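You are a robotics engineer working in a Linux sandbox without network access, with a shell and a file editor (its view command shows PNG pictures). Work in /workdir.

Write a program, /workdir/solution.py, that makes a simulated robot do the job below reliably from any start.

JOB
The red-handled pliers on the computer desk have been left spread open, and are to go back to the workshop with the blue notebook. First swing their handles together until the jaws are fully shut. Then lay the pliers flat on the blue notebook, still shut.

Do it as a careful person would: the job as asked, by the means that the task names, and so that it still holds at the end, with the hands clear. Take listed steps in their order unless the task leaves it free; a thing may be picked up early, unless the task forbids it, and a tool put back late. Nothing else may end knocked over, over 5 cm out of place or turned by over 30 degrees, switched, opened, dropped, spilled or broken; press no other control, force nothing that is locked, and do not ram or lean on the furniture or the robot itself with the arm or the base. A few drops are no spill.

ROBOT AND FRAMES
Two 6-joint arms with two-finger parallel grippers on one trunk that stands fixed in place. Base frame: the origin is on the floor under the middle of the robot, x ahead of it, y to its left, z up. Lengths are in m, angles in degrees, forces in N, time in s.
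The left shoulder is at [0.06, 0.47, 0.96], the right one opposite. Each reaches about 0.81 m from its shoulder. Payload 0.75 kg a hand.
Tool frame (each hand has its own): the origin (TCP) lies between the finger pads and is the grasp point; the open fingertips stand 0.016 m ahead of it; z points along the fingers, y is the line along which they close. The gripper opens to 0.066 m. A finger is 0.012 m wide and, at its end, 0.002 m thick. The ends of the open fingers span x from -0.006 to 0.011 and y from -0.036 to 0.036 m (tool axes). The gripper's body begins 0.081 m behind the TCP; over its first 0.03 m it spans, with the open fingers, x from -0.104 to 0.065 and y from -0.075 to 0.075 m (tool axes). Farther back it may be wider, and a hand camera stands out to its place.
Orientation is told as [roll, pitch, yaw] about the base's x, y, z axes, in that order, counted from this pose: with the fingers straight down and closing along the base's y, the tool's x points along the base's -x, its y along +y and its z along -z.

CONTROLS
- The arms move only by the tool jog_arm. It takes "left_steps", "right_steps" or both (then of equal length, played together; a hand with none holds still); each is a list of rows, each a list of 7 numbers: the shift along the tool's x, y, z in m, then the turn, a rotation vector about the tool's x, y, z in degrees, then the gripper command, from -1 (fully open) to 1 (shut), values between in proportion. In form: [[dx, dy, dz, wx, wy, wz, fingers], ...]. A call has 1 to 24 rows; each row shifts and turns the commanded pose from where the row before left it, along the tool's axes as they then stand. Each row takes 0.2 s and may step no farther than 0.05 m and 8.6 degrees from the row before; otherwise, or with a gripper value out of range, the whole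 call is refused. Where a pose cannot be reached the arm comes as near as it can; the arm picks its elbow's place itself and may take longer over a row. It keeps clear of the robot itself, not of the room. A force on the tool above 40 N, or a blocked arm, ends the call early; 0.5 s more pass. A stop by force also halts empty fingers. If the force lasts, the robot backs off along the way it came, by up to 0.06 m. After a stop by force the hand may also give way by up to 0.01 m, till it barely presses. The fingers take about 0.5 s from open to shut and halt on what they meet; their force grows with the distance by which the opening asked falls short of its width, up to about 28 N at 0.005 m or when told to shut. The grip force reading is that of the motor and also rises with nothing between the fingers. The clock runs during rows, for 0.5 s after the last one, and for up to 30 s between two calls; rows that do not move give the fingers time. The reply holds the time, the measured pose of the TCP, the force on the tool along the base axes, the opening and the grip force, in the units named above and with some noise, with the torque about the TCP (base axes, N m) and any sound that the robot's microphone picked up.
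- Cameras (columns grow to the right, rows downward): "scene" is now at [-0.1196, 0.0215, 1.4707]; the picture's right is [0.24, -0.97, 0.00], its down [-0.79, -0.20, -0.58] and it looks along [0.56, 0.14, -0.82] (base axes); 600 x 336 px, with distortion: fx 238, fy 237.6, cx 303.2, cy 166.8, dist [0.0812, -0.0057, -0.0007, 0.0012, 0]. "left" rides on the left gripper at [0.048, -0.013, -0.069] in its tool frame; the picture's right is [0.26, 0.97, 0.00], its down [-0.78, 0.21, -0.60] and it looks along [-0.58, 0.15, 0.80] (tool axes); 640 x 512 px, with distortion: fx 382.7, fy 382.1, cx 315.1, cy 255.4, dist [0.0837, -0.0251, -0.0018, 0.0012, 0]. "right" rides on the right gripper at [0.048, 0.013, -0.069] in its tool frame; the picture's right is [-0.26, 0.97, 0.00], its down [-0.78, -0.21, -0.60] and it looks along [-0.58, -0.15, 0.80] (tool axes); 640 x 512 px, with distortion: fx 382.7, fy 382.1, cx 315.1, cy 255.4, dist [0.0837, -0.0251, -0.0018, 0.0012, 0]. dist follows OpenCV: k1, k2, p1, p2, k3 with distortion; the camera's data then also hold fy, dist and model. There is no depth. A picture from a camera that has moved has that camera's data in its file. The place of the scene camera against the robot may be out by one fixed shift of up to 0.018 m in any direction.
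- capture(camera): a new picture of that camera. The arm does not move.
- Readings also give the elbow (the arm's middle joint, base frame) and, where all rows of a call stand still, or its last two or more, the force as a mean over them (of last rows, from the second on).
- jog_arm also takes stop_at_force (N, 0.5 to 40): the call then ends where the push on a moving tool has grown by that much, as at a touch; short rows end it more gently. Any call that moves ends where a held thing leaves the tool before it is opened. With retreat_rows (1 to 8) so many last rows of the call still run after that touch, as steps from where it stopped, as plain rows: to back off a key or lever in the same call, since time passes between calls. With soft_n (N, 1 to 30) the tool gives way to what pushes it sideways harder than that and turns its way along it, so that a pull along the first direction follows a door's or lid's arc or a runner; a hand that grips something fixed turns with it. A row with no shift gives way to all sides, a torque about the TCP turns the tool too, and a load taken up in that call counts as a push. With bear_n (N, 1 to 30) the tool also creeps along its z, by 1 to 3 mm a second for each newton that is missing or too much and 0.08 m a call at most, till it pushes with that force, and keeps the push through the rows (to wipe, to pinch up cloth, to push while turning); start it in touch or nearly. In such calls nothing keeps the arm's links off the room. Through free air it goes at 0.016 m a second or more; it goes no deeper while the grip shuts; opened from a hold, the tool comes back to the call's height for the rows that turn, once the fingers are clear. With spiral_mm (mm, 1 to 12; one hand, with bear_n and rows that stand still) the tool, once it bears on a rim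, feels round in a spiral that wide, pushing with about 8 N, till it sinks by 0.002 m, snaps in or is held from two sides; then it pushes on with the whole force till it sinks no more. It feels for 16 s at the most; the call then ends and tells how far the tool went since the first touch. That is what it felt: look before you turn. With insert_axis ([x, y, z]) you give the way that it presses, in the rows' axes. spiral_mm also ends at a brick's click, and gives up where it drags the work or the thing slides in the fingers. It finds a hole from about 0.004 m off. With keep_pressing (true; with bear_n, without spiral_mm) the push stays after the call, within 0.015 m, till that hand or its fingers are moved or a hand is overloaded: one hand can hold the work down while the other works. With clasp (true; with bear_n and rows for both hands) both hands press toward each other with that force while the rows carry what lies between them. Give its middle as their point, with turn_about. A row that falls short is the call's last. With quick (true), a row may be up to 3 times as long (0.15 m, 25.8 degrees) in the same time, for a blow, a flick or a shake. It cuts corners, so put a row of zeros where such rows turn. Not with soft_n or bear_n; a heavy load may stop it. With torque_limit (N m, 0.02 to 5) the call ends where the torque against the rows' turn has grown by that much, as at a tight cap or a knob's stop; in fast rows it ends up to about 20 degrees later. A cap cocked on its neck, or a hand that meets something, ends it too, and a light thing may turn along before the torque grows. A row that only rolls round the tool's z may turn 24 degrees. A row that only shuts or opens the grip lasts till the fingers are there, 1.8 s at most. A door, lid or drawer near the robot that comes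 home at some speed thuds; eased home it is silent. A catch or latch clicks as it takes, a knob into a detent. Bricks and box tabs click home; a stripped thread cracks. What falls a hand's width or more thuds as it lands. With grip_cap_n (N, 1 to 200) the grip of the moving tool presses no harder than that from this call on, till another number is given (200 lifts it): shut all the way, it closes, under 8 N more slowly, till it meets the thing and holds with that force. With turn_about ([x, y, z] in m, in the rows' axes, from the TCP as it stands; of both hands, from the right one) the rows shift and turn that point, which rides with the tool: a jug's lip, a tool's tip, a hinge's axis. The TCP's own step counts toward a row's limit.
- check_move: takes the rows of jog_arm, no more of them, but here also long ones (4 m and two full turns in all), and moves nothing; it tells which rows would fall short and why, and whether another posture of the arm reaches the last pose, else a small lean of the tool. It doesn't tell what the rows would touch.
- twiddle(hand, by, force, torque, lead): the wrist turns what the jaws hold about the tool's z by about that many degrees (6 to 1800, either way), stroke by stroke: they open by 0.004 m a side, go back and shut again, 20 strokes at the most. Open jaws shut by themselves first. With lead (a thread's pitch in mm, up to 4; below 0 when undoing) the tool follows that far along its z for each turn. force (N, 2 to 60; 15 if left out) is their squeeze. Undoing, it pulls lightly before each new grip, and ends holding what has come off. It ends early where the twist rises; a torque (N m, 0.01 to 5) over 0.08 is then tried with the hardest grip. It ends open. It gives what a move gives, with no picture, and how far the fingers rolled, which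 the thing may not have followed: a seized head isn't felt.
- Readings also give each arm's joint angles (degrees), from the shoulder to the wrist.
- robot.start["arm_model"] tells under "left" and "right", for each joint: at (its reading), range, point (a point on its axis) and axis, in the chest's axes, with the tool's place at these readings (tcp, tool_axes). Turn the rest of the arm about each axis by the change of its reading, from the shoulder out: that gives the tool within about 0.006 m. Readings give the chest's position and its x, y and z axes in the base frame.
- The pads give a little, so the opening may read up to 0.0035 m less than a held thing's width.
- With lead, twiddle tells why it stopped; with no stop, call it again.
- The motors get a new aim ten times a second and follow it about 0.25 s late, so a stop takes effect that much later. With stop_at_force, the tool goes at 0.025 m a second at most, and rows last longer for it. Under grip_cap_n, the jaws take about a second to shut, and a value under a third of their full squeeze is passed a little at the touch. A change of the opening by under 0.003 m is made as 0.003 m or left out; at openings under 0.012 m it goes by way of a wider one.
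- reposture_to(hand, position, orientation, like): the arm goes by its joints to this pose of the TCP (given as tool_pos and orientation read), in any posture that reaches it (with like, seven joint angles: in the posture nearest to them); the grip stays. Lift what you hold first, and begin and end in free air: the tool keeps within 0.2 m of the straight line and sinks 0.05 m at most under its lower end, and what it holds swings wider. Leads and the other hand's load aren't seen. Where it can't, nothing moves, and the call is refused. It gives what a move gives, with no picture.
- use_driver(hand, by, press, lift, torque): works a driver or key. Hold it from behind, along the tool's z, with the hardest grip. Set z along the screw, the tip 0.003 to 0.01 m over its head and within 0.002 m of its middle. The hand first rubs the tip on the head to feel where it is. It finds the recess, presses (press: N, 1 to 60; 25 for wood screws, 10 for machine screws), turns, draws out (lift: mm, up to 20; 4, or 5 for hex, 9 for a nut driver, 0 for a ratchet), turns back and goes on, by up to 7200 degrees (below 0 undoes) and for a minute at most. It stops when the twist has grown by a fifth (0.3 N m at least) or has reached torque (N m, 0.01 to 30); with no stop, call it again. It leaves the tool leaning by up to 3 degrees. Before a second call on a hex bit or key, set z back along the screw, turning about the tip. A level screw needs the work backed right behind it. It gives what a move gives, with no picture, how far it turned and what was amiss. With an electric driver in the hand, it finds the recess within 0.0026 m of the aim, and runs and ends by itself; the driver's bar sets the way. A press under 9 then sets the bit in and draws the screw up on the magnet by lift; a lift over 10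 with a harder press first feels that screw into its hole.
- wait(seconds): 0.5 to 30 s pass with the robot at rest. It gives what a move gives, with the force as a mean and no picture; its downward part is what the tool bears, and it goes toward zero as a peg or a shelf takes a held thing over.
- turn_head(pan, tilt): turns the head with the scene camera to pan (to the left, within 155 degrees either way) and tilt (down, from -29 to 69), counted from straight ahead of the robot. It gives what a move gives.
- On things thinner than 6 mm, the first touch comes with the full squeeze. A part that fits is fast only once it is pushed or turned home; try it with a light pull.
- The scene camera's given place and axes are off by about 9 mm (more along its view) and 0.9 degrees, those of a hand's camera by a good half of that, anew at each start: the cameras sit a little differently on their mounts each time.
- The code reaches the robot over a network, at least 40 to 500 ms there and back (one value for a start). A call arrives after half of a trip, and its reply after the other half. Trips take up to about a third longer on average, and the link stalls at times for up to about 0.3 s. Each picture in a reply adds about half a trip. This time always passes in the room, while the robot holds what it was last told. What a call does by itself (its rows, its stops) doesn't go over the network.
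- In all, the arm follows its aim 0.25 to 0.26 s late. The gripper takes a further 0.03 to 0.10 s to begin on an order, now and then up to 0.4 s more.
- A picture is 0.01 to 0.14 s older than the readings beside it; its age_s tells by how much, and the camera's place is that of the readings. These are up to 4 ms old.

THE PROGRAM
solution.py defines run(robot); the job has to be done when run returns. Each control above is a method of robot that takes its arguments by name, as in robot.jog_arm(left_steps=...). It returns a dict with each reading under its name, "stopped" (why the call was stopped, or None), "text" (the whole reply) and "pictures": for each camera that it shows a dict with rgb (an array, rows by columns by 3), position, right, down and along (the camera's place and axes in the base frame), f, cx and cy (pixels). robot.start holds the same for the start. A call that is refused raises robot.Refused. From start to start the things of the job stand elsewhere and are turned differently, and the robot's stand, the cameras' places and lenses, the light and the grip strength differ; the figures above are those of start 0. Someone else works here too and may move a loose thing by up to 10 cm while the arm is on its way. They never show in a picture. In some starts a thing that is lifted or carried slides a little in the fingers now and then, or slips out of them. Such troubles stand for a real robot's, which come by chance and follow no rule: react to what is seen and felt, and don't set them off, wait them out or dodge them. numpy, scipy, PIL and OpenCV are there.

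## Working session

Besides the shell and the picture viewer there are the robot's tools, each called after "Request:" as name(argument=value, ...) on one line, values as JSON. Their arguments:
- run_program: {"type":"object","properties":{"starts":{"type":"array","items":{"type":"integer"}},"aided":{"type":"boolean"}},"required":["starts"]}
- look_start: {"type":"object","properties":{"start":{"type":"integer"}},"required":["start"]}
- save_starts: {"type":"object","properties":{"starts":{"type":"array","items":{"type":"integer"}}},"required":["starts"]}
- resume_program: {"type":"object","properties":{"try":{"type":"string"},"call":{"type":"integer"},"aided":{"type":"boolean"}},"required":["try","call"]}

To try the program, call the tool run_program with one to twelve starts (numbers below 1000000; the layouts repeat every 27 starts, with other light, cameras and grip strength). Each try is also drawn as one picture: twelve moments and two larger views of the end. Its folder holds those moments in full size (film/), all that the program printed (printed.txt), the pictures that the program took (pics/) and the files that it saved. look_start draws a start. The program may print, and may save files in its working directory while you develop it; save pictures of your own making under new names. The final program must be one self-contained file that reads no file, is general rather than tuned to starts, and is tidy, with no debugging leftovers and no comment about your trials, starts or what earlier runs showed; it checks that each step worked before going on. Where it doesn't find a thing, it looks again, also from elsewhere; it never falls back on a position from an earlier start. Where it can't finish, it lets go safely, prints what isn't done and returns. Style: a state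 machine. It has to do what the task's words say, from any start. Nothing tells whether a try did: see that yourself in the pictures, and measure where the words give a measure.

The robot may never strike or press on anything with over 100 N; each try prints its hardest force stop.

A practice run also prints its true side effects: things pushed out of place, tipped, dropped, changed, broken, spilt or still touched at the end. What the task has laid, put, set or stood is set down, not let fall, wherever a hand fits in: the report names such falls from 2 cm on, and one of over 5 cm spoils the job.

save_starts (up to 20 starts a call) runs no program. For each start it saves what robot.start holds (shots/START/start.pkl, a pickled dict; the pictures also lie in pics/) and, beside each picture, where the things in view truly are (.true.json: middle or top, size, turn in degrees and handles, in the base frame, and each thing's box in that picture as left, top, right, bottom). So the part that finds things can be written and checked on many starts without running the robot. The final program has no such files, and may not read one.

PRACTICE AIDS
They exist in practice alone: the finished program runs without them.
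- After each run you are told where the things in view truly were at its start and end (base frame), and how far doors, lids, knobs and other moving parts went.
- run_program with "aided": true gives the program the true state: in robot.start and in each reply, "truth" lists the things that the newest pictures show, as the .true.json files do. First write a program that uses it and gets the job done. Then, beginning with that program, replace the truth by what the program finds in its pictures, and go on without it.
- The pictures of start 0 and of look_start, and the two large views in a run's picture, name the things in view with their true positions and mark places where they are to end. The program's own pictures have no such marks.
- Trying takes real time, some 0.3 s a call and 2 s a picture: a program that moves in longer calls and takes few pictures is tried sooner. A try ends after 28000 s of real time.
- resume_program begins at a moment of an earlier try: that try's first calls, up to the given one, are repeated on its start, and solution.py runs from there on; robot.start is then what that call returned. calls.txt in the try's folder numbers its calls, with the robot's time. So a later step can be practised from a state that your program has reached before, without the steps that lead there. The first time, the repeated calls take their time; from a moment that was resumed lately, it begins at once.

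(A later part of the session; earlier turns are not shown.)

View /workdir/runs/021_start905566/film.png

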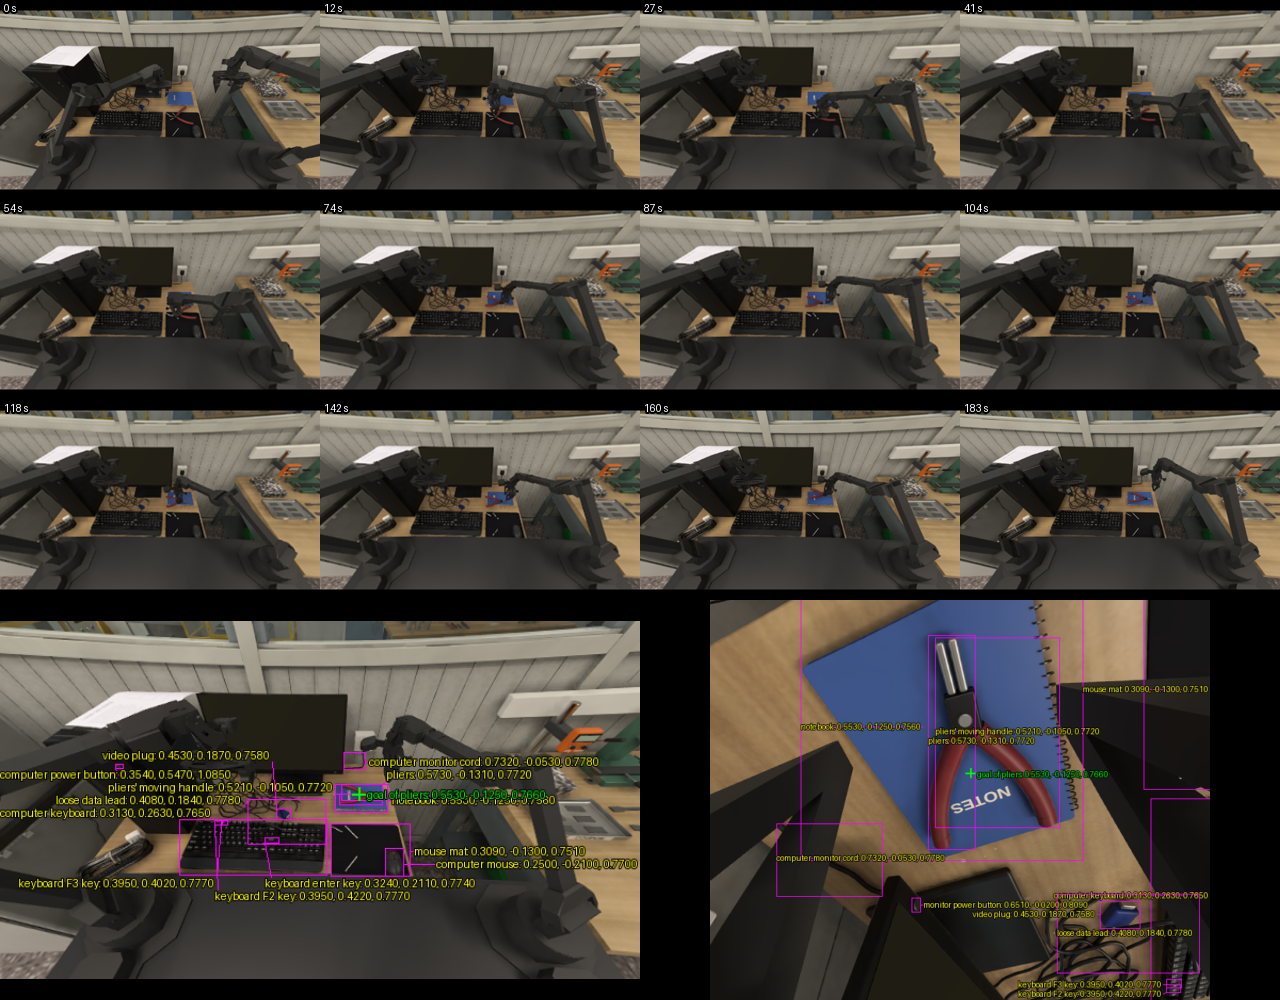

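```bash
cd /workdir && for d in runs/019_* runs/020_* runs/021_*; do echo "$d $(wc -l < $d/calls.txt) $(cmp -s $d/solution.py solution.py && echo same) $(cut -c1-6 $d/printed.txt | tr '\n' ' ')"; done; sed -n 338,620p solution.py
```

```text
runs/019_start1080 45 same SHUT:  
runs/019_start1081 47 same SHUT:  
runs/019_start1082 45 same SHUT:  
runs/019_start1083 46 same 
runs/019_start1084 62 same SHUT:  
runs/019_start1085 53 same SHUT:  
runs/019_start1086 47 same SHUT:  
runs/019_start1087 49 same SHUT:  
runs/019_start1088 51 same 
runs/019_start1089 49 same SHUT:  
runs/019_start1090 51 same 
runs/019_start1091 51 same 
runs/020_start1092 52 same SHUT:  
runs/020_start1093 50 same 
runs/020_start1094 50 same SHUT:  
runs/020_start1095 53 same SHUT:  
runs/020_start1096 53 same SHUT:  
runs/020_start1097 49 same SHUT:  
runs/020_start1098 49 same SHUT:  
runs/020_start1099 73 same SHUT:  
runs/020_start1100 49 same SHUT:  
runs/020_start1101 51 same 
runs/020_start1102 68 same CARRY: 
runs/020_start1103 65 same SHUT:  
runs/021_start1104 48 same 
runs/021_start1105 47 same 
runs/021_start1106 49 same 
runs/021_start170459 50 same 
runs/021_start333337 51 same SHUT:  
runs/021_start48213 48 same SHUT:  
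runs/021_start512004 47 same 
runs/021_start640981 50 same SHUT:  
runs/021_start777123 53 same 
runs/021_start905566 106 same CARRY: 
    tangent = np.cross(outward, np.where(np.arange(len(points))[:, None] < HANDLES.stop, rays, pliers.axes[:, 2]))
    normal = square_to(view.project(points + 1e-4 * tangent) - uv)
    normal *= np.sign(((view.project(points + 1e-4 * outward) - uv) * normal).sum(1))[:, None]
    smooth = cv2.GaussianBlur(view.rgb, (0, 0), 1.0)
    red, grey = smooth @ np.float32([1, -1.65, 0.65]), smooth.min(-1)
    ridges = cv2.GaussianBlur(grey, (0, 0), 0.0013 * scale) - cv2.GaussianBlur(grey, (0, 0), 0.004 * scale)
    offset, found = np.zeros(len(uv)), np.zeros(len(uv), bool)
    for part, image, reach in ((HANDLES, red, slack), (RIVET, grey, 0.004), (JAWS, ridges, 0.003)):
        profile, offsets = across(image, uv[part], normal[part], max(3, round(min(reach, slack) * scale)))
        strength = profile if part is JAWS else -np.gradient(profile, 0.5, axis=1)
        offset[part], found[part] = peak(strength, offsets, 4 if part is JAWS else 1.5)
    seen = view.sees(points, 5)
    return uv + offset[:, None] * normal, normal, found & seen, seen


def refine_pliers(view, guess, doubt):
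    """Fits the pliers to a hand picture, from a guess with that doubt; also how well they fit (up to 1)."""
    x = np.zeros(7)
    for slack in (0.012, 0.008, 0.005, 0.003, 0.002, 0.002):
        target, normal, found, seen = measure_pliers(view, guess.nudged(x), slack)
        if slack > 0.005:
            found[HANDLES.stop:] = False

        def errors(y):
            error = ((view.project(pliers_marks(guess.nudged(y), view.place)[0]) - target) * normal).sum(1)
            error[RIVET] -= error[RIVET] @ found[RIVET] / (found[RIVET].sum() + 1)    # its size varies with the light
            return error

        x = least_squares(lambda y: np.r_[damped(errors(y)[found], 700 * slack), y / doubt], x,
                          x_scale=[0.001] * 3 + [0.01] * 4, max_nfev=12).x
    good = found & (np.abs(errors(x)) < max(3, 0.0013 * view.scale(guess.place)))
    return guess.nudged(x), min(good[RIVET].sum() / 11, 1) * good[HANDLES].sum() / max(seen[HANDLES].sum(), 5)


def fit_pliers(view, guesses, doubt):
    """The best fit from these guesses; None if the pliers aren't there."""
    best, best_share = None, 0.64
    for guess in guesses:
        pliers, share = refine_pliers(view, guess, doubt)
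        if share > best_share:
            best, best_share = pliers, share
        if share > 0.85:
            break
    return best


NOTEBOOK_SIZE = np.array([0.210, 0.155])


@dataclass
class Notebook:
    """Middle of the cover and direction of its long side."""
    middle: np.ndarray
    heading: float

    def margin(self, points):
        """How far inside the cover's edge the points lie, seen from above."""
        local = (points[..., :2] - self.middle[:2]) @ level(self.heading)[:2, :2]
        return (NOTEBOOK_SIZE / 2 - np.abs(local)).min(-1)


def spot_notebook(view, middle, reach, known=None):
    """The notebook near middle (the known one, unless another fits clearly better) and the share of it that shows."""
    cell = 0.003
    red, blue = colour_ratios(view.rgb)
    wood = np.clip((-blue - 0.2) / 0.15, 0, 1) * (red < 0.2) * np.clip((view.rgb[..., 1] - 25) / 20, 0, 1)
    layer, points = view.from_above(np.float32(np.clip((blue - 0.35) / 0.25, 0, 1) - wood), middle, reach, cell)

    def cover(notebook, at):
        return np.float32(np.clip(0.5 + notebook.margin(at) / 0.012, 0, 1) * cell ** 2 / NOTEBOOK_SIZE.prod())

    half = int(np.linalg.norm(NOTEBOOK_SIZE) / 2 / cell) + 2
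    steps = np.arange(-half, half + 1) * cell
    grid = np.stack(np.meshgrid(steps, steps, indexing="ij"), -1)
    headings = np.radians(np.arange(0, 180, 2))
    i, at, score = best_match(layer, [cover(Notebook(np.zeros(3), heading), grid) for heading in headings])
    if known is not None and np.sum(layer * cover(known, points)) > score - 0.04:
        return known, score
    return Notebook(points[at], headings[i]), score


class Kinematics:
    """Joint angles (radians, the six that move) and tool poses of one arm."""

    def __init__(self, model, chest):
        self.moving = [i for i, axis in enumerate(model["axis"]) if np.any(axis)]
        self.home = np.radians(model["at"])[self.moving]
        self.limits = np.radians(model["range"])[self.moving]
        self.joint_axes = unit(np.array(model["axis"])[self.moving])
        self.joint_points = np.array(model["point"])[self.moving] + chest
        self.tcp = np.array(model["tcp"]) + chest
        self.tool = Rotation.from_matrix(np.transpose(model["tool_axes"])).as_matrix()
        self.shoulder, elbow, _, wrist = self.joint_points[1:5]
        self.stretch = np.linalg.norm(elbow - self.shoulder) + np.linalg.norm(wrist - elbow)
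        self.hand_length = np.linalg.norm(self.tcp - wrist)

    def pose(self, angles):
        """Place and axes of the tool, and its Jacobian."""
        spin, shift, axes, points = np.eye(3), np.zeros(3), [], []
        steps = turn(self.joint_axes * (angles - self.home)[:, None])
        for axis, point, step in zip(self.joint_axes, self.joint_points, steps):
            axes.append(spin @ axis)
            points.append(spin @ point + shift)
            spin = spin @ step
            shift = points[-1] - spin @ point
        place = spin @ self.tcp + shift
        return place, spin @ self.tool, np.hstack([np.cross(axes, place - np.array(points)), axes]).T

    def angles(self, place, axes, near):
        angles = near.copy()
        for _ in range(30):
            at, facing, jacobian = self.pose(angles)
            error = np.r_[place - at, Rotation.from_matrix(axes @ facing.T).as_rotvec()]
            if np.abs(error).max() < 2e-5:
                break
            step = np.linalg.solve(jacobian.T @ jacobian + 1e-5 * np.eye(6), jacobian.T @ error)
            angles = np.clip(angles + step / max(1, np.abs(step).max() / 0.3), *self.limits.T)
        return angles


class Stopped(Exception):
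    """A move was ended early."""


class Arm:
    """One arm, moved by poses, with the sag and the friction of its soft joints made up for."""

    SAG = np.radians([0.0, -0.93, 0.2, 0.35, -0.15, -0.15])
    PLAY = np.radians([0.15, 1.22, 0.5, 0.2, 0.3, 0.3])

    def __init__(self, robot, side):
        self.robot, self.side, self.reply = robot, side, robot.start
        self.kinematics = Kinematics(robot.start["arm_model"][side], np.array(robot.start["chest position"]))
        self.lean = np.eye(3)       # turns the tool's axes as read into those that the pictures show
        self.sag, self.play = self.SAG, self.PLAY
        self.aim = self.angles      # the joint angles as commanded
        self.grip = -1.0

    def reading(self, name):
        return np.array(self.reply[f"{self.side}_{name}"], float)

    @property
    def place(self):
        return self.reading("tool_pos")

    @property
    def axes(self):
        return self.lean @ tool_axes(self.reading("orientation"))

    @property
    def opening(self):
        return float(self.reading("opening"))

    @property
    def angles(self):
        near = np.radians(self.reading("joint angles"))[self.kinematics.moving]
        return self.kinematics.angles(self.place, self.lean.T @ self.axes, near)

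    def play_rows(self, rows):
        for first in range(0, len(rows), 24):
            self.reply = self.robot.jog_arm(**{f"{self.side}_steps": rows[first:first + 24]})
            if self.reply["stopped"]:
                self.aim = self.angles + self.sag
                raise Stopped(self.reply["stopped"])

    def move(self, place, axes, pace=0.025, touching=False):
        """Goes straight to the pose, by at most pace a row. A move in free air refines sag and play."""
        start, facing, angles = self.place, self.axes, self.angles
        twist = Rotation.from_matrix(axes @ facing.T).as_rotvec()
        count = int(max(np.linalg.norm(place - start) / pace, np.linalg.norm(twist) / (5 * pace))) + 1
        aims, way = [self.aim], np.zeros(6)
        for part in np.linspace(0, 1, count + 1)[1:]:
            reached = self.kinematics.angles(start + part * (place - start),
                                             self.lean.T @ turn(part * twist) @ facing, angles)
            way = np.clip(way + (reached - angles) / np.radians(0.1), -1, 1)
            angles = reached
            aims.append(angles + self.sag + self.play * way)
        aims += [aims[-1]] * 3 + [angles + self.sag]
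        poses = [self.kinematics.pose(aim)[:2] for aim in aims]
        rows = []
        for (here, along), (there, next_along) in zip(poses, poses[1:]):
            spin = Rotation.from_matrix(along.T @ next_along).as_rotvec()
            parts = int(max(np.linalg.norm(there - here) / 0.048, np.degrees(np.linalg.norm(spin)) / 8.4)) + 1
            for i in range(parts):
                shift = (there - here) @ along @ turn(spin * i / parts) / parts
                rows.append([*map(float, shift), *map(float, np.degrees(spin) / parts), self.grip])
        self.aim = aims[-1]
        self.play_rows(rows)
        if not touching:
            miss = angles - self.angles
            self.sag = self.sag + 0.55 * miss
            self.play = np.clip(self.play + 0.35 * miss * way, 0, 1.5 * self.PLAY + 0.003)

    def settle(self, place, axes, pace=0.025):
        """Moves to the pose, again if need be, till the reading is within a few millimetres."""
        for _ in range(3):
            if np.linalg.norm(self.place - place) > 0.004:
                self.move(place, axes, pace)

    def set_opening(self, opening, rows=1):
        """Moves the fingers to that opening, evenly over so many rows."""
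        grips = np.linspace(1 - 2 * self.opening / FULL_OPENING, 1 - 2 * opening / FULL_OPENING, rows + 1)[1:]
        self.grip = float(np.clip(grips[-1], -1, 1))
        self.play_rows([[0.0] * 6 + [float(g)] for g in np.clip([*grips, self.grip, self.grip], -1, 1)])


class State(Enum):
    PREPARE = auto()
    SEARCH = auto()
    SURVEY = auto()
    SHUT = auto()
    GRASP = auto()
    LIFT = auto()
    CARRY = auto()
    LAY_DOWN = auto()
    BACK_OFF = auto()
    GIVE_UP = auto()
    DONE = auto()


MOST_VISITS = {State.SEARCH: 8, State.SURVEY: 40, State.SHUT: 10, State.GRASP: 15, State.CARRY: 30, State.BACK_OFF: 20}

# Where to look from.
DESK_MIDDLE, DESK_REACH = np.array([0.5, -0.1, 0.762]), 0.36
LEFT_PARK, RIGHT_PARK = np.array([0.30, 0.25, 1.07]), np.array([0.36, -0.40, 1.02])
HEAD_LOOKOUTS = [(-10, 50), (-30, 50), (15, 50)]
HAND_LOOKOUTS = np.array([[0.42, -0.25, 1.02], [0.28, -0.20, 1.02], [0.36, -0.05, 1.02]])
SURVEY_POSES = [(0.05, 0.125, 0.0), (0.01, 0.125, 0.2), (0.08, 0.15, 0.1)]     # as pose_over takes them

# The doubt of a guess at the pliers: place, turn and spread.
ROUGH = np.array([0.03, 0.03, 0.012, 0.06, 0.06, 0.3, 0.2])
CLOSE = np.array([0.01, 0.01, 0.005, 0.02, 0.02, 0.1, 0.3])
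HELD = np.array([0.003, 0.003, 0.0006, 0.02, 0.02, 0.03, 0.003])
SLIDES = (0, -0.005, 0.005, -0.01, 0.01)    # how far held pliers may have slid along themselves

# The hand at the pliers: its camera is on the side of the jaws, and a positive tilt leans it over them.
FACING_HANDLES = level(np.pi) @ FINGERS_DOWN
SHUT_TILT, CARRY_TILT = np.radians([-10, 15])
TILTS = np.radians(np.arange(-15, 31, 2.5))
MOST_ROLL, MOST_LEAN = np.radians([168, 7])
TIP_DEPTH = 0.0045          # of the fingertips, under the middle plane of the pliers
FINGER_EDGE = 0.007         # from the middle of a fingertip to the edge that meets the handle
SQUEEZE_WIDTH = 0.058       # of the handles, where the fingers meet them
GRASP_OPENING, EMPTY_OPENING = 0.038, 0.008

CARRY_HEIGHT, LEAST_LIFT = 0.032, 0.02
CARRY_PITCH = np.radians(2)
SHUT_WITHIN = np.radians(1.5)
HANDLE_ROOM = 0.005         # more room for the handles than for the jaws: they swing with any error of heading
OVERHANG_STEP, MOST_OVERHANG = 0.002, 0.010     # borne for each time that the pliers were laid, and at most


class Job:
    """Shuts the pliers and lays them on the notebook; each state is a method that returns the next."""

    def __init__(self, robot):
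        self.robot = robot
        self.arm, self.idle_arm = Arm(robot, "right"), Arm(robot, "left")
        self.mount = None               # the hand camera's place and axes in the tool frame
        self.pliers = None              # as last measured
        self.held = None                # the pliers in the tool frame, while they are in the fingers
        self.notebook = None            # as the scene camera sees it
        self.scene_shift = np.zeros(3)  # from where the scene camera sees a thing to where the hand finds it
        self.first_height = None        # of the joint, before it was first lifted
        self.carry_height = None
        self.failed_fits = self.times_laid = 0
        self.is_shut = self.is_laid = False

    # Looking

    def scene_view(self):
        return View(self.robot.capture(camera="scene")["pictures"]["scene"])

    def hand_picture(self):
        return self.robot.capture(camera="right")["pictures"]["right"]

    def hand_view(self):
        place, axes = self.arm.place, self.arm.axes
        shadows = [planes @ axes.T for planes in finger_shadows(self.mount[0], self.arm.opening)]
        return View(self.hand_picture(), place + axes @ self.mount[0], axes @ self.mount[1], shadows)

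    def lookouts(self):
        """Views of the desk, each from another place."""
```

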